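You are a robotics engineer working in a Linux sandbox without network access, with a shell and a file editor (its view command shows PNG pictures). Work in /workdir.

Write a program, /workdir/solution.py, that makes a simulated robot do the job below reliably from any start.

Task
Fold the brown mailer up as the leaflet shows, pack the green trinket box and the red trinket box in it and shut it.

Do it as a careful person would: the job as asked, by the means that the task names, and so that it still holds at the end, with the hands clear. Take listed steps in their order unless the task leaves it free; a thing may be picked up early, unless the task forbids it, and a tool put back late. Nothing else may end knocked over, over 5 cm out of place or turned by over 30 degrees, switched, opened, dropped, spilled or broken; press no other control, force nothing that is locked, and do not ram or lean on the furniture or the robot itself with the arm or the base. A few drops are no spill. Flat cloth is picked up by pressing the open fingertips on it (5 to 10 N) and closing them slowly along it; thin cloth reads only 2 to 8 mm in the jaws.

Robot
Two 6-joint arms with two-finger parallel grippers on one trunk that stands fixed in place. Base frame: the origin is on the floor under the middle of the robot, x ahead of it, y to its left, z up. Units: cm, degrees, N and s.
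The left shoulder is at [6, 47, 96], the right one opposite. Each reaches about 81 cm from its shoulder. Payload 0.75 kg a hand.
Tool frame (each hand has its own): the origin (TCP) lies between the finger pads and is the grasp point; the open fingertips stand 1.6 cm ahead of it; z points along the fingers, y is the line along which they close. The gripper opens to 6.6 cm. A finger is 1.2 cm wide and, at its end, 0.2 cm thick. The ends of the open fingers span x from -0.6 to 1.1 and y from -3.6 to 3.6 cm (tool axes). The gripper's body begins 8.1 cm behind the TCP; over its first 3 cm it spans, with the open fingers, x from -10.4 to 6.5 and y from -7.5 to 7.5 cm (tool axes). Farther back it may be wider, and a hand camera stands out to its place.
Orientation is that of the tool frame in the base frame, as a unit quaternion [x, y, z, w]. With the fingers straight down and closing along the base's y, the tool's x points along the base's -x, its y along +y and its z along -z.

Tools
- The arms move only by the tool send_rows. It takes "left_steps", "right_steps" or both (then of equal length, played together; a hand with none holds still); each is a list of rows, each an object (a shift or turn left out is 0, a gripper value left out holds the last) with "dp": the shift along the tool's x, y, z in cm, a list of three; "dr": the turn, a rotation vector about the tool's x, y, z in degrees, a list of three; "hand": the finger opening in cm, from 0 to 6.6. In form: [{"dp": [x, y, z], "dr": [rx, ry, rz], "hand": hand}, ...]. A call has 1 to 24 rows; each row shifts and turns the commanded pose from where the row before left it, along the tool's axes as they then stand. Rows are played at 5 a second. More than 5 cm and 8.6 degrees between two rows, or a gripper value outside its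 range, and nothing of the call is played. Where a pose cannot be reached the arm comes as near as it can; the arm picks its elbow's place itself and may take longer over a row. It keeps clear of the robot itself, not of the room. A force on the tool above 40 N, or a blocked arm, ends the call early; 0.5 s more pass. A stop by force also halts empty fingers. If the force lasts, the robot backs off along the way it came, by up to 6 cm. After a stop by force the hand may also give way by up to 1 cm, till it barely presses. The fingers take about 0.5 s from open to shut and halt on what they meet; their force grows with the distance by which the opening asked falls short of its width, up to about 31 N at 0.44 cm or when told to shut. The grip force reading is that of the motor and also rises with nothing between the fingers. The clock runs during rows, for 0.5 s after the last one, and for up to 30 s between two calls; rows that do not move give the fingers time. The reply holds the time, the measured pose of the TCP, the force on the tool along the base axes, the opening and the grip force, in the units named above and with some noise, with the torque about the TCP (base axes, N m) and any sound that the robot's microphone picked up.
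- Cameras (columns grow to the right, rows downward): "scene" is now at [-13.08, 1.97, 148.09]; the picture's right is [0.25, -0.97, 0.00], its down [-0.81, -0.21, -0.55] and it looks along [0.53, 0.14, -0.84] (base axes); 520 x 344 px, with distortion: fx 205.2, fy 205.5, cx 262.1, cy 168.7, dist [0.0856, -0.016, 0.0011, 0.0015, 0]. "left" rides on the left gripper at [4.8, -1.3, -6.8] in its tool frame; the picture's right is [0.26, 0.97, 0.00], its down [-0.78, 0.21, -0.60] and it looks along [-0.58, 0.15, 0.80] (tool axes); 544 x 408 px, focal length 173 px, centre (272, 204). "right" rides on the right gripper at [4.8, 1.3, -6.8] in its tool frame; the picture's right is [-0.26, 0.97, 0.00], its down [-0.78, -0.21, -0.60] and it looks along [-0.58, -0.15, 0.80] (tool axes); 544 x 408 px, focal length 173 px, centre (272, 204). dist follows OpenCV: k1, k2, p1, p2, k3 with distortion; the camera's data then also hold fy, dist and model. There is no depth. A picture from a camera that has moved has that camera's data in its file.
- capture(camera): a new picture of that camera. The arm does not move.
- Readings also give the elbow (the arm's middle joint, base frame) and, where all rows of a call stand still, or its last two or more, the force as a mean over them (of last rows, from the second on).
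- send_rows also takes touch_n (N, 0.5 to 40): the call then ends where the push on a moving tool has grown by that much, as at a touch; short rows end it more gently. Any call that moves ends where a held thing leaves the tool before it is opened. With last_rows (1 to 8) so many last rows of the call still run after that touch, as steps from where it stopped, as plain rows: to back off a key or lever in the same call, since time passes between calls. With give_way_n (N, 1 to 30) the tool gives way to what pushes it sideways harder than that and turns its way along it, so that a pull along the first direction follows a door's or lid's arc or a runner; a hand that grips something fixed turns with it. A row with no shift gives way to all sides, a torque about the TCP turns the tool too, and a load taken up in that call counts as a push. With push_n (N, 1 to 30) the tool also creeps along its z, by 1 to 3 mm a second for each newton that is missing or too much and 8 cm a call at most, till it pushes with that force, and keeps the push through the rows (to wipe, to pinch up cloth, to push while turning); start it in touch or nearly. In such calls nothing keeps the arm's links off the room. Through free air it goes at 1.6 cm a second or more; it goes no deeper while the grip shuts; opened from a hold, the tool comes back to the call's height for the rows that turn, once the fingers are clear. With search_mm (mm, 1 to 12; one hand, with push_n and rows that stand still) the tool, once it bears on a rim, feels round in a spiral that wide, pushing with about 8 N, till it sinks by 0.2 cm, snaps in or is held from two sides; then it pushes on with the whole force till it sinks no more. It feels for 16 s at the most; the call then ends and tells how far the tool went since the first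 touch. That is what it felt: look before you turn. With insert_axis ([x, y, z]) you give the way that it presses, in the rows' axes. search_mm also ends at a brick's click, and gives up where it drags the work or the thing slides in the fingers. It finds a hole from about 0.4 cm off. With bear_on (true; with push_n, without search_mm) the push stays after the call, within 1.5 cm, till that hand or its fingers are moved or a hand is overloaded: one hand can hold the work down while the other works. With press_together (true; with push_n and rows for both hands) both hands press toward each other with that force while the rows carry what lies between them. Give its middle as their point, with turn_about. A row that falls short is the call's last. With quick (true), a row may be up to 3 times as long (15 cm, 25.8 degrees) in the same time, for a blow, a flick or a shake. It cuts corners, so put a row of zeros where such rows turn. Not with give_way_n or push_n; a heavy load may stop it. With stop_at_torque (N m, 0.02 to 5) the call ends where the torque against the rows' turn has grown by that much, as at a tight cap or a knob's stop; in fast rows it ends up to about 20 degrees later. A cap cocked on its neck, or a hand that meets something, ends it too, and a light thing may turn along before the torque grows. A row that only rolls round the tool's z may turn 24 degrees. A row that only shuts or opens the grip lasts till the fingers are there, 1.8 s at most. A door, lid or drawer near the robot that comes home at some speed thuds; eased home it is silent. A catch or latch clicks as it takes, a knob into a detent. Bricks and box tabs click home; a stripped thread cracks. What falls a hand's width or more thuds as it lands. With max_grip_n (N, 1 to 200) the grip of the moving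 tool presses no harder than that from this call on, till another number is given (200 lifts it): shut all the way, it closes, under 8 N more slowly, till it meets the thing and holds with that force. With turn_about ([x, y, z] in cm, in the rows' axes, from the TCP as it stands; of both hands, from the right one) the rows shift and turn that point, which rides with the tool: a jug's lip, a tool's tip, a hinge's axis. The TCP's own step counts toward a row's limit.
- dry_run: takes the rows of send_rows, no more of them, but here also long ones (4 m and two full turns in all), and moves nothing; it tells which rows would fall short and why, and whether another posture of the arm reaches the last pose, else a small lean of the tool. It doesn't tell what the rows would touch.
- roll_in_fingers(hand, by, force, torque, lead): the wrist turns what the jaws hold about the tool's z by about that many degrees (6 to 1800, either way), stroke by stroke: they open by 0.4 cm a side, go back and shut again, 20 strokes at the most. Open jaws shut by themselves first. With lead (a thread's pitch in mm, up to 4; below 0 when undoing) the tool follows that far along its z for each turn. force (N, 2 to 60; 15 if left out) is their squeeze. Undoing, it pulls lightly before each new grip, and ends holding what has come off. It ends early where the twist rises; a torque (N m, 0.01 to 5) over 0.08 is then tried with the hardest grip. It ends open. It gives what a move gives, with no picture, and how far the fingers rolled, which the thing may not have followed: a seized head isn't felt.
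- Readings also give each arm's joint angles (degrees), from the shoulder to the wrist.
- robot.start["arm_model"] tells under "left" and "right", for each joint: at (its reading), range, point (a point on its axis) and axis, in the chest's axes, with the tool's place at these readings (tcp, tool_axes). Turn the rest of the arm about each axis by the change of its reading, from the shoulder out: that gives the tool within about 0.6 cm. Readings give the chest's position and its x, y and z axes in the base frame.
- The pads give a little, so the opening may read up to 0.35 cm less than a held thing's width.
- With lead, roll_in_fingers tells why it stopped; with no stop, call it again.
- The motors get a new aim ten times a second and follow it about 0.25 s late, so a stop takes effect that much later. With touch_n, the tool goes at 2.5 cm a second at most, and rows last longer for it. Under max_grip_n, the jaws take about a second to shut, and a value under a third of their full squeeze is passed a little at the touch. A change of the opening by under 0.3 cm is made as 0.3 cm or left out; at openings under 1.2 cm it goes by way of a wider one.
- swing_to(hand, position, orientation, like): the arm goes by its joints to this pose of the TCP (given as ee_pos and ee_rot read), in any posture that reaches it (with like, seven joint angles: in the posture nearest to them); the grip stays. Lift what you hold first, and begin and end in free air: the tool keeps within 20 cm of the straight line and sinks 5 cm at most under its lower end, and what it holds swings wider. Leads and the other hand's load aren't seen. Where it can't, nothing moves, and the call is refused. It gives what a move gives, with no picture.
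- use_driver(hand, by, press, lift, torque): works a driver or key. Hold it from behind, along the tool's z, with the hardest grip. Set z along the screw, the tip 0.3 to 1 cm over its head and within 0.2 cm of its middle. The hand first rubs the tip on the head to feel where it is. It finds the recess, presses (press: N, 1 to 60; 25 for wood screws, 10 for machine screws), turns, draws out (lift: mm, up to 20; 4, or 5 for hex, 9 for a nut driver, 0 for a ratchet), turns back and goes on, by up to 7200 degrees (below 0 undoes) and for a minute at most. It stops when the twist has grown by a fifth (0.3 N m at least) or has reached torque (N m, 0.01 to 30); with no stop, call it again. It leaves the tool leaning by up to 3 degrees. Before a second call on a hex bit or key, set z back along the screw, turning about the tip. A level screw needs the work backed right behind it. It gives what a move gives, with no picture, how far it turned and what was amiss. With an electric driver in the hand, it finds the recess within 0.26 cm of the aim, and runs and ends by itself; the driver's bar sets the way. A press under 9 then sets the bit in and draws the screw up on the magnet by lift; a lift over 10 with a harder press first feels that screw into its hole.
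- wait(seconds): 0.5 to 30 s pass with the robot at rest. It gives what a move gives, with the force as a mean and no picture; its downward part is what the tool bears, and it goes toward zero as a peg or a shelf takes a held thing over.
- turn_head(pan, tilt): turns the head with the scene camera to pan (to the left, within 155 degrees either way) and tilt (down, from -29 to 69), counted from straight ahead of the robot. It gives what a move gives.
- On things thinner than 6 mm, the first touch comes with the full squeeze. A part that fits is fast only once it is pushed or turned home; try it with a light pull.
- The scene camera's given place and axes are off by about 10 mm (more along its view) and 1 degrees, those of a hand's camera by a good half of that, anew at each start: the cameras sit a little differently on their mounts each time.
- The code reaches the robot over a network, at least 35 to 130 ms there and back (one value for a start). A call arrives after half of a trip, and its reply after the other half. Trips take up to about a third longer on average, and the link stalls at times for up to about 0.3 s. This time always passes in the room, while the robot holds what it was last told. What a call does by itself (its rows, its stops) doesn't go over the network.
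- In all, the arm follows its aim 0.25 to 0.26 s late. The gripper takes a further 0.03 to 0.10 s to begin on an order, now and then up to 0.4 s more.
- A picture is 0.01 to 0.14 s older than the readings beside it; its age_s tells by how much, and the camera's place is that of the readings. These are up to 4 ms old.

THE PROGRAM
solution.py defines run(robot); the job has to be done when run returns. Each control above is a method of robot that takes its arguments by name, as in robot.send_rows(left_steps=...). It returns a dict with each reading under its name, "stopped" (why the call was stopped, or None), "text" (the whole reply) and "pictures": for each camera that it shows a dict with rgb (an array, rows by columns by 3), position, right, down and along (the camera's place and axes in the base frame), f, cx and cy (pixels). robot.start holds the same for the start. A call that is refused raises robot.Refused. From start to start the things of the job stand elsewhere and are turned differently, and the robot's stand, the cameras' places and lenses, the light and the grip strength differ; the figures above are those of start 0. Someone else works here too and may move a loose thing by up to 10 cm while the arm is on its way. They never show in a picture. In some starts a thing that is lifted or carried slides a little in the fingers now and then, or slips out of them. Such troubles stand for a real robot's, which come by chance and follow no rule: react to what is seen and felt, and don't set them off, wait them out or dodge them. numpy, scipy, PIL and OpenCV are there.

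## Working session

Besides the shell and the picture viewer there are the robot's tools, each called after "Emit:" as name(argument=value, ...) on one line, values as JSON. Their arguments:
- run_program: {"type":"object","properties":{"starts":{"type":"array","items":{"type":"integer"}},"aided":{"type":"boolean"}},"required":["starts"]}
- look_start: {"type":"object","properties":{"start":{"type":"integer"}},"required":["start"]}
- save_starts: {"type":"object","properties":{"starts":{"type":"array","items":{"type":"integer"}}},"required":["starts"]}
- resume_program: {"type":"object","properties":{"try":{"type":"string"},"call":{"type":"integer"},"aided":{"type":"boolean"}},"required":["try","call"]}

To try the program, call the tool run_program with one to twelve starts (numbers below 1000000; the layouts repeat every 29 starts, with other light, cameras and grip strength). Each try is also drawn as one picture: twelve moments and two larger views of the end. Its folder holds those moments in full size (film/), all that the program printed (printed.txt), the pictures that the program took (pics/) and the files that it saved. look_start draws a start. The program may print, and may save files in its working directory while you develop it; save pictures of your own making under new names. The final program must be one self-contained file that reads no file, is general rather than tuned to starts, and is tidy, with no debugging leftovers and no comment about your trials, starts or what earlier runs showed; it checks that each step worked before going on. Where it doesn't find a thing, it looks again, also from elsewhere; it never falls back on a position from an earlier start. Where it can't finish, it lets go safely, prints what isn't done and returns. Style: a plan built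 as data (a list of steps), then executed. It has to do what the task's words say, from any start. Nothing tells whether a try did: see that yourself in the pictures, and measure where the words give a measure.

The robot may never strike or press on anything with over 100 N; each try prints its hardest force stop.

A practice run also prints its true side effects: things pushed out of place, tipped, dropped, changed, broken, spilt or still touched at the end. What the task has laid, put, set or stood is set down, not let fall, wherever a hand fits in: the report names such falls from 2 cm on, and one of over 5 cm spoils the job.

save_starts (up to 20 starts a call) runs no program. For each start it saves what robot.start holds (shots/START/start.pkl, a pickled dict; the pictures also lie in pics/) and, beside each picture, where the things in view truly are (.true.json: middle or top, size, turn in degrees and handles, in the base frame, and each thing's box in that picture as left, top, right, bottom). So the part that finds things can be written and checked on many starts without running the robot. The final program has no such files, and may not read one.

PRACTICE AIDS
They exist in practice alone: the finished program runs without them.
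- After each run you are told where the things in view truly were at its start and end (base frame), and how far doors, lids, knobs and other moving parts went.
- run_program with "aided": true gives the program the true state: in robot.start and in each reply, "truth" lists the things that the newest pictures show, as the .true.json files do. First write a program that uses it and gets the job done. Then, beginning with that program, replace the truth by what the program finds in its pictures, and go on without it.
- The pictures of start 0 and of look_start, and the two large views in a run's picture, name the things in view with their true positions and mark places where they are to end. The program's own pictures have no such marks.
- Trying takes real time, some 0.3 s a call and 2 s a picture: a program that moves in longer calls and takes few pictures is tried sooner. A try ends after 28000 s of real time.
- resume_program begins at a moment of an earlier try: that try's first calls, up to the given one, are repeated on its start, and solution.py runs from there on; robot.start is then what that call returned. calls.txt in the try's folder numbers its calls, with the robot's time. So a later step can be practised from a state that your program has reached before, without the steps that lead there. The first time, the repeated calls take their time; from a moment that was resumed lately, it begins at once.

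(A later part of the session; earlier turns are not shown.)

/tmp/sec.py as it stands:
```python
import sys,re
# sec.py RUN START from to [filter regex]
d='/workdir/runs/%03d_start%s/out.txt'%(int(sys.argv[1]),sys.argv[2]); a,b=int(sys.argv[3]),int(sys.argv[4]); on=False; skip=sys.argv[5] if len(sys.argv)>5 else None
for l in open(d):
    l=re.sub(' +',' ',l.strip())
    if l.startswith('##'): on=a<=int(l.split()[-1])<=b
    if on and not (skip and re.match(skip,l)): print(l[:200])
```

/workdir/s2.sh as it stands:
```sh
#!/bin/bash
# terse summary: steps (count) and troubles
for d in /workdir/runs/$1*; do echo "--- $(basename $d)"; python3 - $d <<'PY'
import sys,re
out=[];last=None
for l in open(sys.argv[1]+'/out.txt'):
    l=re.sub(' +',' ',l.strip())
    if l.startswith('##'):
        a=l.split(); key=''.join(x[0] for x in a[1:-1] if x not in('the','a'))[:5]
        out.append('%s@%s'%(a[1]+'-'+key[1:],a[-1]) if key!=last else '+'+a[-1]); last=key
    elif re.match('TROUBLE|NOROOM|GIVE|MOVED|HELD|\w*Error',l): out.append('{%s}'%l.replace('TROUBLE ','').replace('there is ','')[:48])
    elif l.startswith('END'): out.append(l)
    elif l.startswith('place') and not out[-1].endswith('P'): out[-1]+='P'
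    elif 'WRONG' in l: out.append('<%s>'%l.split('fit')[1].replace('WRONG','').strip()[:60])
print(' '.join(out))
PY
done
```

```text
truly, at the end (base frame, cm): brown mailer middle [37.5, 3.5, 74.1], turned -86.0 degrees; green trinket box middle [56.9, -14.5, 75.7], turned -102.0 degrees; brown mailer inside top [37.9, 3.6, 74.3], turned -86.0 degrees; red trinket box middle [55.4, -22.0, 75.7], turned -102.0 degrees; brown mailer tuck flap middle [44.1, 4.0, 92.7], turned to 0.2 degrees (shut 90.0, open 0.0); brown mailer lid middle [43.7, 3.9, 84.9], turned to -0.3 degrees (shut 90.0, open 0.0); brown mailer right lid wing middle [44.3, -5.2, 85.1], turned to 0.3 degrees (shut 90.0, open 0.0); brown mailer left lid wing middle [43.1, 13.0, 85.1], turned to 0.1 degrees (shut 90.0, open 0.0); brown mailer right wall top middle [38.0, -4.5, 79.5], turned to 90.4 degrees (shut 90.0, open 0.0); brown mailer right inner wall middle [38.0, -4.1, 76.8], turned to 88.8 degrees (shut 90.0, open 0.0); brown mailer front wall middle [31.9, 3.2, 76.8], turned to 89.4 degrees (shut 90.0, open 0.0); brown mailer right front ear middle [34.8, -4.6, 76.7], turned to 89.5 degrees (shut 90.0, open 0.0); brown mailer left inner wall middle [36.5, 19.4, 76.9], turned to 2.5 degrees (shut 90.0, open 0.0); brown mailer right outer wall middle [38.0, -4.8, 76.8], turned to 89.4 degrees (shut 90.0, open 0.0); brown mailer back wall middle [43.3, 3.9, 76.8], turned to 87.3 degrees (shut 90.0, open 0.0); brown mailer left front ear middle [33.8, 11.3, 76.7], turned to 89.9 degrees (shut 90.0, open 0.0)
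truly, parts that move: brown mailer right front ear turns from 90 (shut) to 0 (open) degrees: -0 at the start, -31.3 to 164.2 on the way, 89.5 at the end; brown mailer front wall turns from 90 (shut) to 0 (open) degrees: 0 at the start, -0.1 to 148.4 on the way, 89.4 at the end; brown mailer right outer wall turns from 90 (shut) to 0 (open) degrees: -0 at the start, -0 to 91.2 on the way, 89.4 at the end; brown mailer left front ear turns from 90 (shut) to 0 (open) degrees: -0 at the start, -31.3 to 172 on the way, 89.9 at the end; brown mailer right wall top turns from 90 (shut) to 0 (open) degrees: 0 at the start, -0.5 to 90.4 on the way, 90.4 at the end; brown mailer right inner wall turns from 90 (shut) to 0 (open) degrees: 0 at the start, -0.4 to 109.2 on the way, 88.8 at the end; brown mailer left back ear turns from 90 (shut) to 0 (open) degrees: 0 at the start, -0.1 to 171.8 on the way, 70.6 at the end; brown mailer back wall turns from 90 (shut) to 0 (open) degrees: -0 at the start, -0.1 to 92.5 on the way, 87.3 at the end

start 15: the program ran to its end; ended at 1733 s after 1112 calls; force stops 1, the hardest at 40 N; side effects: parcel board was pushed out of place; picture: runs/056_start15/film.png
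truly, at the start (base frame, cm): brown mailer middle [28.5, 10.4, 74.1], turned -20.0 degrees; green trinket box middle [54.5, -12.9, 75.7], turned 120.0 degrees; brown mailer inside top [28.6, 10.8, 74.3], turned -20.0 degrees; red trinket box middle [50.9, -6.4, 75.7], turned 120.0 degrees; brown mailer back wall middle [31.3, 18.2, 74.1], turned to -0.0 degrees (shut 90.0, open 0.0); brown mailer right back ear middle [41.1, 14.5, 74.1], turned to 0.0 degrees (shut 90.0, open 0.0); brown mailer right outer wall middle [38.8, 6.7, 74.1], turned to -0.0 degrees (shut 90.0, open 0.0); brown mailer lid middle [34.0, 25.9, 74.1], turned to -0.0 degrees (shut 90.0, open 0.0); brown mailer right wall top middle [41.7, 5.7, 74.1], turned to 0.0 degrees (shut 90.0, open 0.0); brown mailer right lid wing middle [42.7, 22.9, 74.1], turned to 0.0 degrees (shut 90.0, open 0.0); brown mailer front wall middle [25.7, 2.6, 74.1], turned to 0.0 degrees (shut 90.0, open 0.0); brown mailer left back ear middle [21.4, 21.6, 74.1], turned to 0.0 degrees (shut 90.0, open 0.0); brown mailer right inner wall middle [44.4, 4.7, 74.1], turned to 0.0 degrees (shut 90.0, open 0.0); brown mailer left outer wall middle [18.1, 14.1, 74.1], turned to -0.0 degrees (shut 90.0, open 0.0); brown mailer right front ear middle [35.6, -0.8, 74.1], turned to -0.0 degrees (shut 90.0, open 0.0); brown mailer left lid wing middle [25.5, 29.1, 74.1], turned to 0.0 degrees (shut 90.0, open 0.0)
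truly, at the end (base frame, cm): brown mailer middle [34.4, 1.8, 74.1], turned -76.0 degrees; green trinket box middle [35.8, -2.0, 75.4], turned 114.0 degrees; red trinket box middle [33.5, 4.2, 75.4], turned 113.0 degrees; brown mailer tuck flap middle [29.3, 0.5, 85.1], turned to 60.4 degrees (shut 90.0, open 0.0); brown mailer left lid wing middle [32.7, 8.7, 81.3], turned to 90.6 degrees (shut 90.0, open 0.0); brown mailer right lid wing middle [36.1, -5.2, 81.3], turned to 90.7 degrees (shut 90.0, open 0.0); brown mailer lid middle [35.6, 2.1, 82.8], turned to 52.0 degrees (shut 90.0, open 0.0); brown mailer left wall top middle [32.6, 9.6, 79.5], turned to 90.5 degrees (shut 90.0, open 0.0); brown mailer right wall top middle [36.3, -6.0, 79.5], turned to 89.8 degrees (shut 90.0, open 0.0); brown mailer left outer wall middle [32.5, 9.9, 76.8], turned to 89.5 degrees (shut 90.0, open 0.0); brown mailer right outer wall middle [36.4, -6.3, 76.8], turned to 89.5 degrees (shut 90.0, open 0.0); brown mailer front wall middle [29.0, 0.5, 76.8], turned to 90.6 degrees (shut 90.0, open 0.0); brown mailer back wall middle [39.9, 3.1, 76.8], turned to 90.9 degrees (shut 90.0, open 0.0); goods board middle [51.9, -21.5, 74.3], turned 119.0 degrees; mailer leaflet middle [61.6, 39.7, 87.3], turned -30.0 degrees
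truly, parts that move: brown mailer back wall turns from 90 (shut) to 0 (open) degrees: -0 at the start, -0.1 to 92.5 on the way, 90.9 at the end; brown mailer right back ear turns from 90 (shut) to 0 (open) degrees: 0 at the start, 0 to 172 on the way, 89.5 at the end; brown mailer right outer wall turns from 90 (shut) to 0 (open) degrees: -0 at the start, -0 to 91.1 on the way, 89.5 at the end; brown mailer lid turns from 90 (shut) to 0 (open) degrees: -0 at the start, -0.6 to 86.1 on the way, 52 at the end; brown mailer right wall top turns from 90 (shut) to 0 (open) degrees: 0 at the start, -0.2 to 90.2 on the way, 89.8 at the end; brown mailer right lid wing turns from 90 (shut) to 0 (open) degrees: 0 at the start, 0 to 172 on the way, 90.7 at the end; brown mailer front wall turns from 90 (shut) to 0 (open) degrees: 0 at the start, 0 to 148.7 on the way, 90.6 at the end; brown mailer left back ear turns from 90 (shut) to 0 (open) degrees: 0 at the start, 0 to 172 on the way, 89.5 at the end

start 19: the program ran to its end; ended at 1810 s after 1228 calls; force stops 0; side effects: parcel board was pushed out of place; picture: runs/056_start19/film.png
truly, at the start (base frame, cm): brown mailer middle [31.7, 19.2, 74.1], turned -22.0 degrees; green trinket box middle [54.8, -1.4, 75.7], turned -149.0 degrees; brown mailer inside top [31.9, 19.6, 74.3], turned -22.0 degrees; red trinket box middle [48.5, -5.3, 75.7], turned -149.0 degrees; brown mailer lid middle [38.0, 34.4, 74.1], turned to -0.0 degrees (shut 90.0, open 0.0); brown mailer back wall middle [34.9, 26.9, 74.1], turned to -0.0 degrees (shut 90.0, open 0.0); brown mailer right lid wing middle [46.5, 31.0, 74.1], turned to 0.0 degrees (shut 90.0, open 0.0); brown mailer right front ear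 middle [38.3, 7.7, 74.1], turned to -0.0 degrees (shut 90.0, open 0.0); brown mailer tuck flap middle [41.0, 41.6, 74.1], turned to -0.0 degrees (shut 90.0, open 0.0); brown mailer right back ear middle [44.5, 22.8, 74.1], turned to 0.0 degrees (shut 90.0, open 0.0); brown mailer left lid wing middle [29.6, 38.0, 74.1], turned to 0.0 degrees (shut 90.0, open 0.0); brown mailer left back ear middle [25.2, 30.8, 74.1], turned to 0.0 degrees (shut 90.0, open 0.0); goods board middle [51.7, -3.4, 74.3], turned -149.0 degrees; brown mailer front wall middle [28.5, 11.6, 74.1], turned to 0.0 degrees (shut 90.0, open 0.0); brown mailer right outer wall middle [41.9, 15.0, 74.1], turned to -0.0 degrees (shut 90.0, open 0.0); brown mailer right wall top middle [44.6, 13.9, 74.1], turned to 0.0 degrees (shut 90.0, open 0.0)
truly, at the end (base frame, cm): brown mailer middle [40.2, 8.2, 74.1], turned -131.0 degrees; green trinket box middle [42.6, 10.8, 75.4], turned -134.0 degrees; red trinket box middle [38.5, 5.7, 75.4], turned -129.0 degrees; brown mailer tuck flap middle [35.9, 11.9, 85.7], turned to 37.1 degrees (shut 90.0, open 0.0); brown mailer right lid wing middle [35.4, 2.9, 81.1], turned to 91.8 degrees (shut 90.0, open 0.0); brown mailer left lid wing middle [44.8, 13.7, 81.1], turned to 90.0 degrees (shut 90.0, open 0.0); brown mailer right wall top middle [35.0, 2.1, 79.5], turned to 89.8 degrees (shut 90.0, open 0.0); brown mailer lid middle [41.0, 7.5, 82.6], turned to 53.8 degrees (shut 90.0, open 0.0); brown mailer left wall top middle [45.5, 14.3, 79.5], turned to 88.9 degrees (shut 90.0, open 0.0); brown mailer right outer wall middle [34.8, 1.9, 76.8], turned to 89.5 degrees (shut 90.0, open 0.0); brown mailer left outer wall middle [45.7, 14.5, 76.8],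 turned to 89.5 degrees (shut 90.0, open 0.0); brown mailer front wall middle [36.0, 11.9, 76.8], turned to 90.2 degrees (shut 90.0, open 0.0); brown mailer back wall middle [44.5, 4.5, 76.8], turned to 91.2 degrees (shut 90.0, open 0.0); goods board middle [54.9, -15.0, 74.3], turned -145.0 degrees; mailer leaflet middle [63.5, 41.5, 87.3], turned -55.0 degrees
truly, parts that move: brown mailer lid turns from 90 (shut) to 0 (open) degrees: -0 at the start, -0.5 to 87.5 on the way, 53.8 at the end; brown mailer back wall turns from 90 (shut) to 0 (open) degrees: -0 at the start, -0.1 to 92.5 on the way, 91.2 at the end; brown mailer right lid wing turns from 90 (shut) to 0 (open) degrees: 0 at the start, 0 to 172 on the way, 91.8 at the end; brown mailer right front ear turns from 90 (shut) to 0 (open) degrees: -0 at the start, -31.3 to 172 on the way, 89.5 at the end; brown mailer tuck flap turns from 90 (shut) to 0 (open) degrees: -0 at the start, -0.3 to 80.2 on the way, 37.1 at the end; brown mailer right back ear turns from 90 (shut) to 0 (open) degrees: 0 at the start, 0 to 172 on the way, 89.5 at the end; brown mailer left lid wing turns from 90 (shut) to 0 (open) degrees: 0 at the start, 0 to 172 on the way, 90 at the end; brown mailer left back ear turns from 90 (shut) to 0 (open) degrees: 0 at the start, -0.1 to 172 on the way, 89.5 at the end

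start 21: the program ran to its end; ended at 1659 s after 989 calls; force stops 0; side effects: parcel board was pushed out of place; picture: runs/056_start21/film.png
truly, at the start (base frame, cm): brown mailer middle [36.0, 6.0, 74.1], turned -40.0 degrees; green trinket box middle [65.6, -13.5, 75.7], turned -166.0 degrees; brown mailer inside top [36.3, 6.3, 74.3], turned -40.0 degrees; red trinket box middle [58.4, -15.3, 75.7], turned -166.0 degrees; brown mailer left outer wall middle [27.5, 13.0, 74.1], turned to -0.0 degrees (shut 90.0, open 0.0); brown mailer back wall middle [41.3, 12.4, 74.1], turned to -0.0 degrees (shut 90.0, open 0.0); brown mailer left back ear middle [33.1, 18.9, 74.1], turned to 0.0 degrees (shut 90.0, open 0.0); brown mailer front wall middle [30.8, -0.4, 74.1], turned to 0.0 degrees (shut 90.0, open 0.0); brown mailer left wall top middle [25.2, 14.9, 74.1], turned to 0.0 degrees (shut 90.0, open 0.0); brown mailer left front ear middle [22.8, 6.3, 74.1], turned to -0.0 degrees (shut 90.0, open 0.0); brown mailer left inner wall middle [23.0, 16.7, 74.1], turned to 0.0 degrees (shut 90.0, open 0.0); brown mailer right outer wall middle [44.5, -1.0, 74.1], turned to -0.0 degrees (shut 90.0, open 0.0); brown mailer lid middle [46.5, 18.7, 74.1], turned to -0.0 degrees (shut 90.0, open 0.0); brown mailer right back ear middle [49.3, 5.6, 74.1], turned to 0.0 degrees (shut 90.0, open 0.0); brown mailer left lid wing middle [39.5, 24.6, 74.1], turned to 0.0 degrees (shut 90.0, open 0.0); brown mailer right front ear middle [38.9, -7.0, 74.1], turned to -0.0 degrees (shut 90.0, open 0.0)
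truly, at the end (base frame, cm): brown mailer middle [28.7, 0.0, 74.1], turned -95.0 degrees; green trinket box middle [28.9, 3.0, 75.4], turned -97.0 degrees; brown mailer inside top [29.1, 0.0, 74.3], turned -95.0 degrees; red trinket box middle [28.6, -3.3, 75.4], turned -93.0 degrees; brown mailer tuck flap middle [25.6, 0.3, 89.0], turned to 38.0 degrees (shut 90.0, open 0.0); brown mailer right lid wing middle [28.7, -7.2, 82.9], turned to 89.8 degrees (shut 90.0, open 0.0); brown mailer left lid wing middle [30.1, 7.1, 82.9], turned to 90.5 degrees (shut 90.0, open 0.0); brown mailer lid middle [31.0, -0.2, 83.9], turned to 34.6 degrees (shut 90.0, open 0.0); brown mailer right wall top middle [27.9, -8.0, 79.5], turned to 89.8 degrees (shut 90.0, open 0.0); brown mailer left wall top middle [29.5, 8.0, 79.5], turned to 90.3 degrees (shut 90.0, open 0.0); brown mailer right inner wall middle [28.0, -7.6, 76.9], turned to 89.4 degrees (shut 90.0, open 0.0); brown mailer right outer wall middle [27.9, -8.3, 76.8], turned to 89.5 degrees (shut 90.0, open 0.0); brown mailer left inner wall middle [29.4, 7.6, 76.8], turned to 88.9 degrees (shut 90.0, open 0.0); brown mailer left outer wall middle [29.5, 8.3, 76.8], turned to 89.5 degrees (shut 90.0, open 0.0); brown mailer front wall middle [23.1, 0.6, 76.8], turned to 89.7 degrees (shut 90.0, open 0.0); brown mailer back wall middle [34.3, -0.5, 76.8], turned to 91.3 degrees (shut 90.0, open 0.0)
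truly, parts that move: brown mailer left outer wall turns from 90 (shut) to 0 (open) degrees: -0 at the start, -0.1 to 90.5 on the way, 89.5 at the end; brown mailer back wall turns from 90 (shut) to 0 (open) degrees: -0 at the start, -0 to 92.5 on the way, 91.3 at the end; brown mailer left back ear turns from 90 (shut) to 0 (open) degrees: 0 at the start, 0 to 172 on the way, 89.5 at the end; brown mailer front wall turns from 90 (shut) to 0 (open) degrees: 0 at the start, 0 to 149.2 on the way, 89.7 at the end; brown mailer left wall top turns from 90 (shut) to 0 (open) degrees: 0 at the start, 0 to 99.1 on the way, 90.3 at the end; brown mailer left front ear turns from 90 (shut) to 0 (open) degrees: -0 at the start, -34.3 to 170 on the way, 89.5 at the end; brown mailer left inner wall turns from 90 (shut) to 0 (open) degrees: 0 at the start, -0.6 to 106.8 on the way, 88.9 at the end; brown mailer right outer wall turns from 90 (shut) to 0 (open) degrees: -0 at the start, -0 to 90.5 on the way, 89.5 at the end

start 27: the program ran to its end; ended at 1823 s after 1139 calls; force stops 0; side effects: parcel board was pushed out of place; picture: runs/056_start27/film.png
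truly, at the start (base frame, cm): brown mailer middle [30.4, 13.5, 74.1], turned -66.0 degrees; green trinket box middle [50.6, 1.9, 75.7], turned -74.0 degrees; brown mailer inside top [30.8, 13.7, 74.3], turned -66.0 degrees; red trinket box middle [52.6, -5.2, 75.7], turned -74.0 degrees; brown mailer right front ear middle [27.3, 0.6, 74.1], turned to -0.0 degrees (shut 90.0, open 0.0); brown mailer right inner wall middle [37.4, -1.9, 74.1], turned to 0.0 degrees (shut 90.0, open 0.0); brown mailer right wall top middle [36.2, 0.8, 74.1], turned to 0.0 degrees (shut 90.0, open 0.0); brown mailer right outer wall middle [35.0, 3.5, 74.1], turned to -0.0 degrees (shut 90.0, open 0.0); brown mailer left lid wing middle [41.7, 28.7, 74.1], turned to 0.0 degrees (shut 90.0, open 0.0); brown mailer left back ear middle [33.5, 26.4, 74.1], turned to 0.0 degrees (shut 90.0, open 0.0); brown mailer lid middle [45.4, 20.3, 74.1], turned to -0.0 degrees (shut 90.0, open 0.0); brown mailer back wall middle [38.0, 17.0, 74.1], turned to -0.0 degrees (shut 90.0, open 0.0); brown mailer tuck flap middle [52.4, 23.5, 74.1], turned to -0.0 degrees (shut 90.0, open 0.0); brown mailer front wall middle [22.9, 10.1, 74.1], turned to 0.0 degrees (shut 90.0, open 0.0); brown mailer left outer wall middle [25.9, 23.5, 74.1], turned to -0.0 degrees (shut 90.0, open 0.0); brown mailer left wall top middle [24.6, 26.2, 74.1], turned to 0.0 degrees (shut 90.0, open 0.0)
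truly, at the end (base frame, cm): brown mailer middle [33.3, -1.6, 74.1], turned -56.0 degrees; green trinket box middle [32.3, 0.7, 75.4], turned -56.0 degrees; brown mailer inside top [33.7, -1.4, 74.3], turned -56.0 degrees; red trinket box middle [35.8, -4.6, 75.4], turned -51.0 degrees; brown mailer tuck flap middle [32.3, -2.3, 89.4], turned to 68.3 degrees (shut 90.0, open 0.0); brown mailer left lid wing middle [30.5, 5.2, 83.8], turned to 90.3 degrees (shut 90.0, open 0.0); brown mailer right lid wing middle [38.6, -6.7, 83.8], turned to 89.1 degrees (shut 90.0, open 0.0); brown mailer lid middle [36.1, 0.3, 84.5], turned to 23.0 degrees (shut 90.0, open 0.0); brown mailer left wall top middle [28.8, 5.1, 79.5], turned to 89.9 degrees (shut 90.0, open 0.0); brown mailer right wall top middle [37.8, -8.2, 79.4], turned to 92.7 degrees (shut 90.0, open 0.0); brown mailer left outer wall middle [28.7, 5.3, 76.8], turned to 89.5 degrees (shut 90.0, open 0.0); brown mailer left inner wall middle [29.1, 4.7, 76.8], turned to 89.3 degrees (shut 90.0, open 0.0); brown mailer left front ear middle [26.2, 3.3, 76.7], turned to 89.5 degrees (shut 90.0, open 0.0); brown mailer right outer wall middle [38.0, -8.5, 76.8], turned to 89.5 degrees (shut 90.0, open 0.0); brown mailer right inner wall middle [37.6, -7.9, 76.8], turned to 86.6 degrees (shut 90.0, open 0.0); brown mailer right front ear middle [35.2, -10.0, 76.7], turned to 89.5 degrees (shut 90.0, open 0.0)
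truly, parts that move: brown mailer right front ear turns from 90 (shut) to 0 (open) degrees: -0 at the start, -30.6 to 170.8 on the way, 89.5 at the end; brown mailer right inner wall turns from 90 (shut) to 0 (open) degrees: 0 at the start, 0 to 108.7 on the way, 86.6 at the end; brown mailer right wall top turns from 90 (shut) to 0 (open) degrees: 0 at the start, -0.1 to 95.1 on the way, 92.7 at the end; brown mailer right outer wall turns from 90 (shut) to 0 (open) degrees: -0 at the start, -0.1 to 90.8 on the way, 89.5 at the end; brown mailer left lid wing turns from 90 (shut) to 0 (open) degrees: 0 at the start, 0 to 172 on the way, 90.3 at the end; brown mailer left back ear turns from 90 (shut) to 0 (open) degrees: 0 at the start, 0 to 172 on the way, 89.5 at the end; brown mailer lid turns from 90 (shut) to 0 (open) degrees: -0 at the start, -0.8 to 43.2 on the way, 23 at the end; brown mailer back wall turns from 90 (shut) to 0 (open) degrees: -0 at the start, -0 to 92.5 on the way, 91.1 at the end
```

```bash
cd /workdir; ./s2.sh 056 2>/dev/null | cut -c1-1100
```

```text
--- 056_start1
draw-ba@54 lift-fwot@75P +108 {a pose is out of reach} +143 {stopped in row 4 (right hand): the force on the } +185 +222 +258 +292 +321 +353 +386 {GIVE UP could not lift the front wall off the ta} END calls 387 real 778 s cpu 71 s
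--- 056_start10
draw-ba@53 lift-fwot@75P +106 +144 raise-fw@183 lift-beah@228 crease-te@260 raise-bw@298 fold-rbei@341P +359 fold-rfei@392 fold-lfei@437 lift-rsfo@480 raise-row@515 roll-riwo@555 press-rwh@604 lift-lsfo@618 raise-low@650 roll-liwo@682 press-lwh@732 pack-ftb@746 pack-stb@777 fold-llw@813 fold-rlw@851 fold-tf@890 tuck-li@923 <0.0 0.2 -0.4 [28, 25, 90] L+38 T+62 ri+4> +975 {NOROOM no room for both hands} +982P {the mailer cannot be slid} +987P {the mailer cannot be slid} +992P {the mailer cannot be slid} +997P {the mailer cannot be slid} +1002P {the mailer cannot be slid} +1007P {the mailer cannot be slid} +1012P {the mailer cannot be slid} +1017P {the mailer cannot be slid} +1022P {the mailer cannot be slid} +1027P {the mailer cannot be slid} +1032P {the mailer cannot be slid} +1037P {the mailer cannot be slid} +1042 {GIVE UP could not tuck the lid in} END calls 1043 real 2549 s cpu 402 s
--- 056_start12
draw-ba@53 lift-fwot@76P +103 +143 +182 +220 raise-fw@259 lift-beah@301 crease-te@334 raise-bw@371 fold-rbei@415P +437 fold-rfei@471 fold-lfei@516 lift-rsfo@555 +593 raise-row@626 roll-riwo@671 <0.0 0.1 -0.2 [143, 243, 225] F+7 lbe+19 rt+12 ri-12> press-rwh@732 <-0.2 0.0 0.1 [193, 227, 194] lbe+17> lift-lsfo@747P <0.1 -0.1 0.2 [206, 150, 160] lbe+18> +770 <0.0 0.1 -0.2 [224, 80, 152] lbe+18> <0.0 0.0 -0.4 [222, 134, 174] lbe+18 li+3> raise-low@802 <-0.1 0.0 -0.2 [204, 33, 175] lbe+18 li+4> <0.1 -0.1 0.1 [249, 163, 173] lbe+18 lt-7 li+6> +838 <-0.1 0.1 0.0 [231, 33, 174] lbe+17 li+6> <0.0 0.1 0.7 [239, 154, 171] lbe+17 lt-5 li+5> +874 <-0.1 0.1 0.0 [230, 29, 173] lbe+17 li+5> <0.1 -0.1 0.0 [243, 170, 170] lbe+18 lt-5 li+5> +912 <-0.2 -0.1 -0.4 [213, 35, 165] lbe+18 lt-8 li+4> <0.0 0.0 -0.2 [234, 158, 168] lbe+18 lt-7 li+5> +949 <-0.2 -0.1 -0.4 [217, 37, 161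] lbe+18 lo+3 lt-8 li+5> <0.0 0.1 -0.1 [240, 165, 169] lbe+18 lt-7 li+5> +989 <-0.1 0.0 -0.1 [233, 31, 164] lbe+18 li+6> <0.1 0.0 -0.3 [244, 163, 171] lbe+19 lt-5 li+5> +1026 <-0.1 0.1 -0.1 [229, 32, 167] lbe+19 li+5> <0.0 0.0 0.0 [
--- 056_start15
draw-ba@55 lift-fwot@78P +108 +145 raise-fw@181 lift-beah@224 crease-te@256 raise-bw@293 fold-rbei@334P +350 fold-rfei@385 fold-lfei@423 {stopped in row 2 (right hand): the force on the } lift-rsfo@470 raise-row@510 roll-riwo@547 press-rwh@595 lift-lsfo@610 +643 raise-low@673 roll-liwo@706 press-lwh@752 pack-ftb@768 pack-stb@800 fold-llw@837 fold-rlw@878 fold-tf@922 tuck-li@951 {no free way for the right arm} +975 <-0.1 -0.2 -0.1 [23, 9, 94] L+21 T-5> +1023 <0.0 -0.2 -0.2 [31, 21, 104] L-19 T+49> +1071 {NOROOM no room for both hands} +1076P {the mailer cannot be slid} +1081P {the mailer cannot be slid} +1086P {the mailer cannot be slid} +1091P {the mailer cannot be slid} +1097P {the mailer cannot be slid} +1102P {the mailer cannot be slid} +1107P {the mailer cannot be slid} +1112 {GIVE UP could not tuck the lid in} END calls 1113 real 2472 s cpu 270 s
--- 056_start19
draw-ba@55 lift-fwot@79P +107 +144 +178 raise-fw@211 lift-beah@252 crease-te@284 raise-bw@323 fold-rbei@365P +382 fold-rfei@417 fold-lfei@459 lift-rsfo@499 raise-row@536 roll-riwo@573 press-rwh@628 lift-lsfo@641 raise-low@673 roll-liwo@705 press-lwh@756 pack-ftb@770 pack-stb@805 fold-llw@840 fold-rlw@878 fold-tf@919 tuck-li@952 <-0.2 -0.1 0.3 [7, 44, 40] L-18 T+77> +1000 {no free way for the right arm} +1020 {no free way for the right arm} +1041 <-0.1 0.0 0.1 [32, 53, 60] L-27 T+76> +1086 <-0.2 0.0 0.2 [30, 39, 68] L-26 T+79> +1132 <-0.2 0.0 0.4 [33, 55, 77] L-23 T+79> <-0.2 -0.1 0.2 [107, 186, 215] T-13> +1179 <0.0 0.1 0.3 [29, 35, 73] L-24 T+77> +1228 {GIVE UP could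 not tuck the lid in} END calls 1229 real 2495 s cpu 230 s
--- 056_start2
draw-ba@54 lift-fwot@76P +99 +135 raise-fw@172 lift-beah@210 crease-te@242 raise-bw@284 fold-rbei@329 fold-rfei@366 fold-lfei@403 <0.1 0.0 -0.1 [202, 250, 229] F+4 rfe+12> lift-rsfo@446 <0.0 -0.1 -0.1 [14, 138, 193] rfe+12> raise-row@480 roll-riwo@511 <0.0 0.0 0.1 [161, 169, 236] B-13 rbe+4 rt+29 ri-34> +571 <-0.1 -0.1 0.5 [176, 162, 229] F+4 rt+31 ri-34> +631 <-0.1 0.0 0.0 [178, 165, 233] F+4 B-9 rt+30 ri-34> +687 <0.1 0.1 0.0 [165, 163, 241] F+4 B-8 rfe-3 rbe+4 ro-5 rt+29 r> +741 <-0.1 -0.1 -0.6 [172, 172, 260] F+3 rt+31 ri-34> +798 {NOROOM no room for both hands} <0.1 0.0 0.1 [134, 168, 271] rt+30 ri-35> +803P <0.0 0.0 0.4 [163, 191, 266] rbe+3 rt+30 ri-35> +822P <0.1 0.0 0.3 [150, 183, 273] rbe+4 rt+30 ri-35> +873 {GIVE UP could not roll the right inner wall over} END calls 874 real 1915 s cpu 208 s
--- 056_start21
draw-ba@51 lift-fwot@70 raise-fw@104 lift-beah@144 crease-te@179 raise-bw@216 fold-rbei@260P +278 fold-rfei@313 fold-lfei@353 lift-rsfo@393 raise-row@425 roll-riwo@462 press-rwh@516 lift-lsfo@532 +567 raise-low@595 roll-liwo@630 press-lwh@673 pack-ftb@686 pack-stb@717 fold-llw@752 fold-rlw@788 fold-tf@828 tuck-li@859 {no free way for the right arm} +879 {no free way for the right arm} <-0.1 -0.1 0.3 [215, 222, 249] B-12 L+17 T-7> +899 <0.1 -0.3 1.5 [1, 0, 95] B-11 L+9 T+76> +947 {NOROOM no room for both hands} +954P {the mailer cannot be slid} +959P {the mailer cannot be slid} +964P {the mailer cannot be slid} +969P {the mailer cannot be slid} +974P {the mailer cannot be slid} +979P {the mailer cannot be slid} +984P {the mailer cannot be slid} +989 {GIVE UP could not tuck the lid in} END calls 990 real 2407 s cpu 355 s
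--- 056_start27
draw-ba@53 lift-fwot@74P +101 +142 +175 raise-fw@212 lift-beah@256 crease-te@288 raise-bw@323 fold-rbei@362P +381 fold-rfei@415 fold-lfei@456 lift-rsfo@496 raise-row@530 <0.0 0.0 0.1 [119, 224, 169] ro-11 rt+15 ri+5> roll-riwo@572 press-rwh@625 lift-lsfo@641 raise-low@674 roll-liwo@704 press-lwh@747 pack-ftb@760 pack-stb@795 fold-llw@828 fold-rlw@867 fold-tf@904 tuck-li@935 <0.5 0.1 -0.1 [27, 2, 9] B-3 L+27 T-7 ri+4> +983 <4.0 1.1 -0.9 [1, 26, 62] L+42 T+45 ri+4> +1028 <0.0 0.0 0.2 [10, 22, 97] L+30 T+45 ri+4> +1075 {MOVED 0.53 0.72 -5.5 -10.0 0.0} {the mailer has moved} <4.5 6.3 -15.8 [8, 24, 0] L+38 T-7 ro-17 rt-83 ri-84> <5.3 3.9 0.4 [2, 44, 29] F-18 B-12 L+38 T-7 lo-18 lt-90 li-89> <0.0 0.1 0.3 [54, 51, 143] L+3 T+52 lw-27 ri+3 rw-17> fold-llw@1096 {NOROOM no room for both hands} <0.0 0.0 -0.7 [118, 118, 120] T+26 ri+3 rw-8> tuck-li@1104P {the mailer cannot be slid} +1109P {the mailer cannot be slid} +1114P {the mailer cannot be slid} +1119P {the mailer cannot be slid} +1124P {the mailer cannot be slid} +1129P {the mailer cannot be slid} +1134P {the mailer cannot be slid} +1139 {
--- 056_start5
draw-ba@53 lift-fwot@72P +103P +128P +155 +195 raise-fw@237 lift-beah@280 crease-te@313 raise-bw@349 fold-rbei@391P +413 fold-rfei@447 fold-lfei@487 lift-rsfo@530 raise-row@564 roll-riwo@601 press-rwh@661 lift-lsfo@678 raise-low@719 roll-liwo@753 press-lwh@800 pack-ftb@817 pack-stb@850 fold-llw@880 fold-rlw@925 fold-tf@966 tuck-li@993 <-0.1 -0.2 -0.3 [35, 7, 49] L-16 T+77 ri+4> +1034 <0.0 0.1 0.1 [40, 25, 63] L-22 T+82 ri+4> +1081 <0.1 0.0 0.0 [67, 12, 82] L-15 T+80 ri+4> +1127 <0.0 0.0 0.2 [55, 79, 86] L-24 T+77 ri+4> +1172 <0.0 0.0 0.0 [55, 74, 83] L-25 T+77 ri+4> +1219 <0.0 -0.1 -0.1 [52, 76, 84] L-26 T+80 ri+4> +1272 <0.0 0.0 0.0 [57, 86, 87] L-25 T+82 ri+3>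 +1325 {GIVE UP could not tuck the lid in} END calls 1326 real 2438 s cpu 244 s
--- 056_start7
draw-ba@56 lift-fwot@76P +104 +138 raise-fw@177 lift-beah@219 crease-te@252 raise-bw@290 fold-rbei@336P +356 fold-rfei@392 fold-lfei@431 lift-rsfo@473 raise-row@509 roll-riwo@546 press-rwh@599 lift-lsfo@614 +651 raise-low@688 roll-liwo@721 press-lwh@764 pack-ftb@777 {the green trinket box has moved} +795 {the green trinket box has moved} +812 {the green trinket box has moved} +828 pack-stb@863 fold-llw@901 fold-rlw@942 fold-tf@985 tuck-li@1016 <-0.3 -0.1 -0.1 [8, 59, 43] L-21 T+76> +1062 <-0.1 -0.1 -0.1 [7, 41, 0] L-28 T+84> +1112 <-0.1 -0.1 0.0 [11, 41, 0] L-21 T+85> +1164 <-0.1 -0.1 0.3 [32, 55, 71] L-24 T+81> +1211 <-0.1 0.0 0.6 [2, 51, 93] L-15 T+85> +1257 <0.0 -0.1 -0.1 [39, 62, 82] L-25 T+83> +1304 <0.0 0.0 0.0 [29, 66, 110] L-18 T+81> +1350 {GIVE UP could not tuck the lid in} END calls 1351 real 2536 s cpu 247 s
```

```bash
cd /workdir && cat v2/lid.py | cut -c1-260 | sed -n '/^def tuck/,$p;' | head -90; grep -n "^def \|^[A-Z_]* =" v2/lid.py | cut -c1-80
```

```text
2:def wing_options(rig, m, wing):
6:def lid_holds(a, m, cloud, spots):
13:def plan_wing(rig, w, wing):
16:def fold_wing(rig, w, stroke, wing): push_round(rig, w, stroke, wing, lambda 
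18:TUCK_BEND = (0, 0), (5, 11), (8, 24), (8, 39), (8, 54), (8, 69), (8, 82), (19
19:def plan_tuck(rig, w):
33:def fold_tuck(rig, w, stroke):
38:TUCK_IN = (0, 0, 9), (46, 60, 12), (47, 74, 14), (50, 87, 15), (53, 99, 15), 
39:def anchor_force(shape, down): return shape.R @ [0, -0.25 * down * ramp(shape
40:def steering_force(m, shape, down=0.0):
44:def closing_shapes(m):
52:def plan_lid(rig, w):
73:def keep_up(rig, w, shape, *lists):
77:def shut_lid(rig, w, stroke):
91:def plan_press(rig, w):
97:def press_lid(rig, w, stroke):
```

```bash
cd /workdir && sed -n '17,$p' v2/lid.py | cut -c1-280; python3 /tmp/sec.py 056 5 966 1034 | cut -c1-150 | sed 's/lbe=.*rt=[0-9]*//' 
```

```text
TUCK_BEND = (0, 0), (5, 11), (8, 24), (8, 39), (8, 54), (8, 69), (8, 82), (19, 69), (31, 55), (43, 42), (30, 38), (17, 36)
def plan_tuck(rig, w):
    """The jaws take the tuck flap of the upright lid and bend it forward, then the lid a little."""
    m = w.m; shapes = [m.copy(L=max(lid, m['L']), T=max(flap, m['T'])) for lid, flap in TUCK_BEND]
    def make(x, side, flip):
        marks = []
        for i, shape in enumerate(shapes):
            R = shape.axes('T') @ rot([0, 0, side]) @ frame([0, -1, 0], y=[0, 0, flip]); p, crease = shape.at('T', x, 23.9), shape.at('T', x, 21.91)
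            rest = m if i < 7 else m.copy(T=36, L=17 if i > 9 else m['L']); lid, flap = (moment(n, shape[n], rest[n]) for n in 'LT')
            _, y, z = (crease - shape.at('L', x, 10.94)) @ m.R; down = 8 * ramp(shape['L'], 60, 5); force = m.R @ [0, (flap - lid - down * y) / z, -down]
            marks.append(Mark(p, R, 0.3, shape, ('T',), wrench(force, moment=(flap - np.cross(p - crease, force) @ m.R[:, 0]) * m.R[:, 0])))
        first, last = marks[0], marks[-1]
        return [Mark(first.p - 5 * first.R[:, 2], first.R, 2.6, m), Mark(first.p, first.R, 2.6, m, ('T',)), *marks, Mark(last.p - 5 * last.R[:, 2], last.R, 2.6, last.m)]
    return choose(w, [option(0.1 * abs(x) + (side / 50) ** 2, a, make, x, side, flip)
                      for a, x, side, flip in itertools.product(rig.arms, (0, 3, -3), (0, 10, -10, 20, -20, 35, -35, 50, -50, 60, -60), (1, -1))])
def fold_tuck(rig, w, stroke):
    a = stroke.arm; begin(rig, w, stroke); take(rig, a, stroke.marks[1]); trace(rig, a, 'grip', True)
    follow(rig, a, gripping(stroke.marks[2:-1]), 0); release(rig, a, 2.6, 5.5)

TUCK_SPOT, LID_SPOT = 25.1, 12.6
TUCK_IN = (0, 0, 9), (46, 60, 12), (47, 74, 14), (50, 87, 15), (53, 99, 15), (57, 110, 15), (61, 116, 15), (67, 116, 15), (72, 112, 15)
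def anchor_force(shape, down): return shape.R @ [0, -0.25 * down * ramp(shape['T'], 45, 90), -down]
def steering_force(m, shape, down=0.0):
    """The force of a fingertip on the tuck flap that holds it and the lid in that shape, while another presses down on the lid."""
    helped = (LID_SPOT - 10.94) * anchor_force(shape, down) @ shape.axes('L')[:, 2]
    return bending_force(m, shape, 'LT', shape.at('T', 0, TUCK_SPOT), np.array([helped, 0]), 0.05)
def closing_shapes(m):
    """The lid comes down under a force that is straight down; then the flap is turned in, with the anchor's force for each shape."""
    lowering = [m]
    for lid in np.linspace(m['L'], max(45, m['L'] + 3), 6)[1:]:
        tries = [m.copy(L=lid, T=t) for t in np.arange(m['T'], max(100, m['T'] + 1), 2)]
        lowering.append(min(tries, key=lambda shape: abs(steering_force(m, shape) @ (m.R[:, 1] + 0.08 * UP))))
    half = lowering[-1]
    return lowering, [(m.copy(L=max(lid, half['L']), T=max(flap, half['T'])), force) for lid, flap, force in TUCK_IN]
def plan_lid(rig, w):
    """One fingertip on the tuck flap steers both it and the lid; the other hand bears on the lid near its crease, against that push."""
    m = w.m; lowering, tucking = closing_shapes(m)
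    def steer(side, spin, first, last):
        marks = []
        for shape, anchor in [(shape, 0) for shape in lowering] + tucking[1:]:
            R = m.R @ rot([first + (last - first) * ramp(shape['L'] + shape['T'], 80, 170), 0, 0]) @ rot([0, side, 0]) @ frame(-UP, y=[1, 0, 0]) @ Rz(spin)
            touch = ('T', 'F') if shape['L'] > 65 else ('T',); alone = len(marks) < len(lowering) - 1
            marks.append(Mark(bearing(shape, 'T', 0, TUCK_SPOT, R), R, 0, shape, touch, steering_force(m, shape, anchor), alone))
        start, R = marks[0].p + UP, marks[0].R
        return [Mark(start - 3 * R[:, 2], R, 0, m, alone=True), Mark(start, R, 0, m, alone=True)] + marks
    def anchor(x, R):
        marks = [Mark(bearing(shape, 'L', x, LID_SPOT, R), R, 0, shape, ('L', 'B'), anchor_force(shape, down)) for shape, down in tucking]
        start = marks[0].p + 0.8 * UP
        return [Mark(start - 2.5 * R[:, 2], R, 0, marks[0].m), Mark(start, R, 0, marks[0].m)] + marks
    def anchors(a, stroke):
        for x, (lean, R) in itertools.product((0, 2, -2), attitudes((0, 14, 28, 42), 45)):
            effort = reach_cost(a, lowering[-1].at('L', x, LID_SPOT), m.R @ R)
            if effort < 3 and R[1, 2] < 0.15: yield option(0.15 * abs(x) + (lean / 45) ** 2, a, anchor, x, m.R @ R, counted=effort)
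    return choose_pair(rig, w, [option((side / 45) ** 2 + (45 - last) / 30 + first / 30, a, steer, side, spin, first, last) for a, side, spin, (first, last)
                                in itertools.product(rig.arms, (0, 15, -15, 28, -28, 40, -40), range(0, 360, 45), ((0, 45), (0, 35), (10, 45)))], anchors)
def keep_up(rig, w, shape, *lists):
    """With the mailer in that shape, see where it lies now and move these marks along with it."""
    w.m = before = Mailer(w.m.pos, w.m.R, shape.ang); glance(rig, w, L=6, T=10); turn = w.m.R @ before.R.T
    for k in itertools.chain(*lists): k.p, k.R = w.m.pos + turn @ (k.p - before.pos), turn @ k.R
def shut_lid(rig, w, stroke):
    a, b, steering, anchor = stroke.arm, stroke.hold.arm, stroke.marks, stroke.hold.marks; half = len(steering) - len(TUCK_IN)
    begin(rig, w, stroke); rig.move(a, [steering[1]], speed=1.5); rig.settle(a); extra = follow(rig, a, steering[2:half + 1], 1.5); w.m = steering[half].m
    approach(rig, w, stroke.hold); keep_up(rig, w, w.m, steering, anchor)
    rig.move(b, [anchor[1]], speed=1.5); rig.settle(b); rig.move(b, [anchor[2]], speed=0.4); bear_down(rig, b, TUCK_IN[0][2]); trace(rig, b, 'anchor', True)
    lower, harder = (b.pose()[0] - anchor[2].p) * UP, np.clip(b.load[2] + TUCK_IN[0][2], -5, 0) * UP
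    for k in anchor: k.p, k.load = k.p + lower, k.load + harder
    extra = follow(rig, a, steering[half + 1:-2], 3, extra, b, anchor[3:-2]); keep_up(rig, w, steering[-3].m, steering, anchor)
    extra = follow(rig, a, steering[-3:-2], 4, extra, b, anchor[-3:-2])
    if (steering[-3].p - a.pose()[0]) @ w.m.R[:, 1] > 0.9: raise Trouble('the tuck flap does not come far enough in')
    follow(rig, a, steering[-2:], 4, extra, b, anchor[-2:]); p, R = a.pose(); a.goal = a.q.copy(); clear = p - 1.5 * w.m.R[:, 1] + 0.5 * UP
    rig.play({a: rig.rows(a, [(clear, R), (clear - 4 * R[:, 2], R)], 1.0), b: [(b.goal, None, -15 * UP + harder)]}); trace(rig, a, 'away', True)
    R = anchor[0].R; level = bearing(w.m.copy(L=90, T=90), 'L', 0, LID_SPOT, R)[2] + lower[2]
    rig.move(b, [(np.r_[b.pose()[0][:2], level], R, None, -24 * UP)], speed=0.2); trace(rig, b, 'press', True); withdraw(rig, b, 4 * UP)
def plan_press(rig, w):
    m, shut = w.m, w.m.copy(L=91, T=89)
    def make(R):
        return [Mark(bearing(m, 'L', 0, 19, R) + 3 * UP, R, 0, m), Mark(bearing(shut, 'L', 0, 19, R), R, 0, shut, ('L', 'T'))]
    efforts = [(lean, a, R, reach_cost(a, m.at('L', 0, 19), R)) for a in rig.arms for lean, R in attitudes((0, 14), 90)]
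    return choose(w, [option(lean / 20, a, make, R, counted=effort) for lean, a, R, effort in efforts if effort < 3])
def press_lid(rig, w, stroke):
    """The shut fingers press the lid down near its front edge."""
    hold_down(rig, w, stroke, 10); trace(rig, stroke.arm, 'pressed', True); let_go(rig, stroke); w.pressed['L'] += 1
## fold the tuck flap 966
plan left cost 0.3 gap 0.69 z[0.2 0.0 -1.0] x[-1.0 0.0 -0.2]
grip l973 [-0.2 5.6 18.4] e[-2 0 0] F[-6 -3 0] o0.2 g22 L=-0 |38.2 1.2 -75
f x[0 0 0] l974 [0.0 5.8 18.3] e[0 2 0] F[-5 -2 7] o0.2 g21
f x[0 0 0] l975 [-0.1 4.0 18.2] e[-1 -1 0] F[8 0 6] o0.2 g21 L=7 T=8
f x[0 0 0] l976 [-0.2 3.2 17.9] e[-2 1 0] F[5 0 5] o0.2 g21 L=9 T=20 |38.4 1.3 -75
f x[0 0 0] l977 [-0.2 2.7 17.5] e[-2 1 -1] F[1 -2 8] o0.2 g21 T=34 |38.6 1.4 -75
f x[0 0 0] l978 [-0.2 2.4 17.1] e[-2 1 -1] F[1 -2 6] o0.2 g20 T=50
f x[0 0 0] l979 [-0.2 2.4 16.6] e[-2 2 -1] F[2 -1 7] o0.2 g21 T=66
f x[0 0 0] l980 [-0.2 2.3 16.2] e[-2 2 -1] F[-2 -1 7] o0.2 g21 T=80
f x[0 0 0] l981 [-0.2 0.5 15.8] e[-2 5 0] F[1 0 1] o0.2 g21 L=18 T=69 |38.7 1.5 -74
f x[0 0 0] l982 [-0.3 -1.6 14.9] e[-3 5 0] F[-2 0 4] o0.2 g21 L=30 T=55
f x[0 0 0] l983 [-0.2 -3.4 13.8] e[-2 4 2] F[-5 2 3] o0.2 g21 L=40 T=43 |38.6 1.6 -74 t1
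f x[0 0 0] l984 [-0.1 -1.3 15.6] e[-1 4 0] F[6 -1 1] o0.2 g21 L=29 T=38 |38.6 1.4 -74
f x[0 0 0] l985 [-0.2 1.0 16.8] e[-2 2 -2] F[1 -1 0] o0.2 g21 L=20 T=34 |38.8 1.4 -74 t1
=> B=91 F=90  T=34 |38.8 1.4 -74 | fit 0.1 0.1 -0.6 [229, 261, 109] rt
## tuck the lid in 993
plan right cost 2.9 gap 0.46 z[-0.3 0.0 -1.0] x[1.0 0.0 -0.3] hold [0.0 4.1 6.2] z[0.4 -0.2 -0.9]
f x[0 0 0] r1000 [0.1 -0.4 17.8] e[1 -1 -3] F[-7 8 2] o0.0 g16 T=36
f x[0 1 1] r1001 [0.2 -1.4 17.2] e[2 2 -1] F[-6 8 0] o0.0 g17 L=24
f x[-1 0 1] r1002 [0.2 -2.6 16.5] e[2 2 0] F[-4 7 1] o0.0 g16 L=29 T=37
f x[-1 0 1] r1003 [0.1 -3.8 15.6] e[1 0 1] F[-4 8 1] o0.0 g16 L=34 T=40 |38.6 1.4 -74
f x[-1 1 0] r1004 [0.1 -4.7 14.5] e[1 0 1] F[-4 6 0] o0.0 g16 L=39 T=43
f x[-1 1 0] r1005 [0.1 -5.6 13.4] e[1 -1 1] F[-4 4 1] o0.0 g17 L=44 T=45 |38.6 1.4 -74 t1
glance | fit -0.1 -0.2 -0.4 [77, 99, 129] T-3 rt-3 ri+4
anchor l1014 [-0.7 5.2 6.0] e[-3 3 -3] F[2 1 6] o0.0 g16 |38.3 1.4 -74
f x[-1 1 0] r1015 [0.7 -5.1 12.4] e[7 5 1] F[-3 3 1] o0.0 g16 L=50 T=49
f x[-2 1 -1] r1016 [0.8 -4.9 11.6] e[8 7 3] F[-3 2 1] o0.0 g16 L=55
f x[-3 0 -1] r1017 [0.7 -5.3 10.0] e[7 2 -2] F[0 0 3] o0.0 g16 L=65 T=45
f x[-3 1 -1] r1018 [0.8 -5.0 9.5] e[8 2 4] F[1 -4 5] o0.0 g16 L=68 T=39
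f x[-2 1 -1] r1019 [1.3 -3.9 8.5] e[13 10 4] F[0 1 3] o0.0 g16 L=72
f x[-3 1 -2] r1020 [1.1 -3.6 7.9] e[11 11 6] F[0 1 3] o0.0 g17 L=75
glance | fit -0.1 -0.2 -0.3 [35, 7, 49] L-16 T+77 ri+4 WRONG
f x[-2 0 -2] r1024 [1.3 -3.7 7.6] e[13 9 2] F[0 1 1] o0.0 g16 L=78
f x[-3 0 -2] r1025 [1.1 -3.9 6.8] e[11 10 5] F[2 0 3] o0.0 g16 L=83
f x[-3 0 -2] r1026 [0.9 -3.9 6.2] e[9 12 8] F[0 1 5] o0.0 g17 L=86 T=36
away r1027 [2.3 -8.2 9.5] e[4 0 1] F[-3 1 -3] o0.0 g17 L=65 T=34
press l1028 [-2.4 5.4 1.4] e[-18 -2 -37] F[0 0 2] o0.0 g16 T=37 |37.1 1.2 -71
=> B=91 F=90  T=38 |38.7 -0.7 -53 | fit -0.1 -0.2 0.0 [195, 222, 168] 
## tuck the lid in 1034
plan right cost 2.4 gap 0.41 z[0.3 0.1 -1.0] x[1.0 0.0 0.3] hold [0.0 4.1 6.1] z[0.2 -0.4 -0.9]
f x[0 0 0] r1045 [-0.1 -5.7 13.3] e[-1 2 1] F[0 1 1] o0.0 g15
f x[0 -1 0] r1046 [0.0 -5.8 13.0] e[0 1 0] F[-3 6 -1] o0.0 g15
f x[1 -1 0] r1047 [0.1 -5.9 12.8] e[1 1 -1] F[-3 7 -1] o0.0 g15
f x[0 -1 0] r1048 [0.0 -6.0 12.8] e[0 1 0] F[-3 6 0] o0.0 g15 L=50
f x[0 -1 0] r1049 [0.0 -6.1 12.6] e[0 0 -1] F[-2 7 0] o0.0 g15
f x[0 -1 1] r1050 [0.0 -6.2 12.5] e[0 0 -1] F[-3 7 0] o0.0 g15 L=51
glance | fit -0.1 0.0 0.0 [118, 90, 58] ri+4
anchor l1061 [-0.4 4.5 5.9] e[-1 0 -2] F[5 -1 7] o0.0 g16 L=77
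f x[0 -1 1] r1062 [0.6 -5.6 11.6] e[6 5 2] F[-3 6 -1] o0.0 g14 L=80
f x[0 -3 1] r1063 [0.4 -5.4 10.9] e[4 4 2] F[-3 5 -1] o0.0 g15
f x[0 -3 0] r1064 [0.3 -5.0 10.4] e[3 4 3] F[-3 5 -1] o0.0 g15 L=82
f x[0 -3 0] r1065 [0.3 -4.6 9.6] e[3 5 3] F[0 1 1] o0.0 g14
f x[0 -3 0] r1066 [0.3 -4.4 8.6] e[3 4 3] F[1 1 2] o0.0 g15
f x[0 -3 -1] r1067 [0.3 -4.2 7.8] e[3 4 3] F[0 2 3] o0.0 g14 L=86
glance | fit 0.0 0.1 0.1 [40, 25, 63] L-22 T+82 ri+4 WRONG
f x[0 -3 -1] r1071 [0.2 -4.3 7.7] e[2 3 2] F[1 -1 1] o0.0 g14
f x[-1 -4 -1] r1072 [0.2 -4.4 6.7] e[2 4 3] F[0 1 3] o0.0 g14
f x[0 -4 -1] r1073 [0.2 -4.4 6.2] e[2 6 7] F[1 0 5] o0.0 g14 T=34
away r1074 [-0.6 -8.5 9.5] e[2 2 1] F[-3 3 -3] o0.0 g15
press l1075 [-0.3 4.3 5.7] e[0 0 8] F[-3 0 31] o0.0 g16
=> B=91 F=90  T=36 |38.9 -0.9 -51 | fit -0.1 0.1 0.4 [183, 153, 124] r
```

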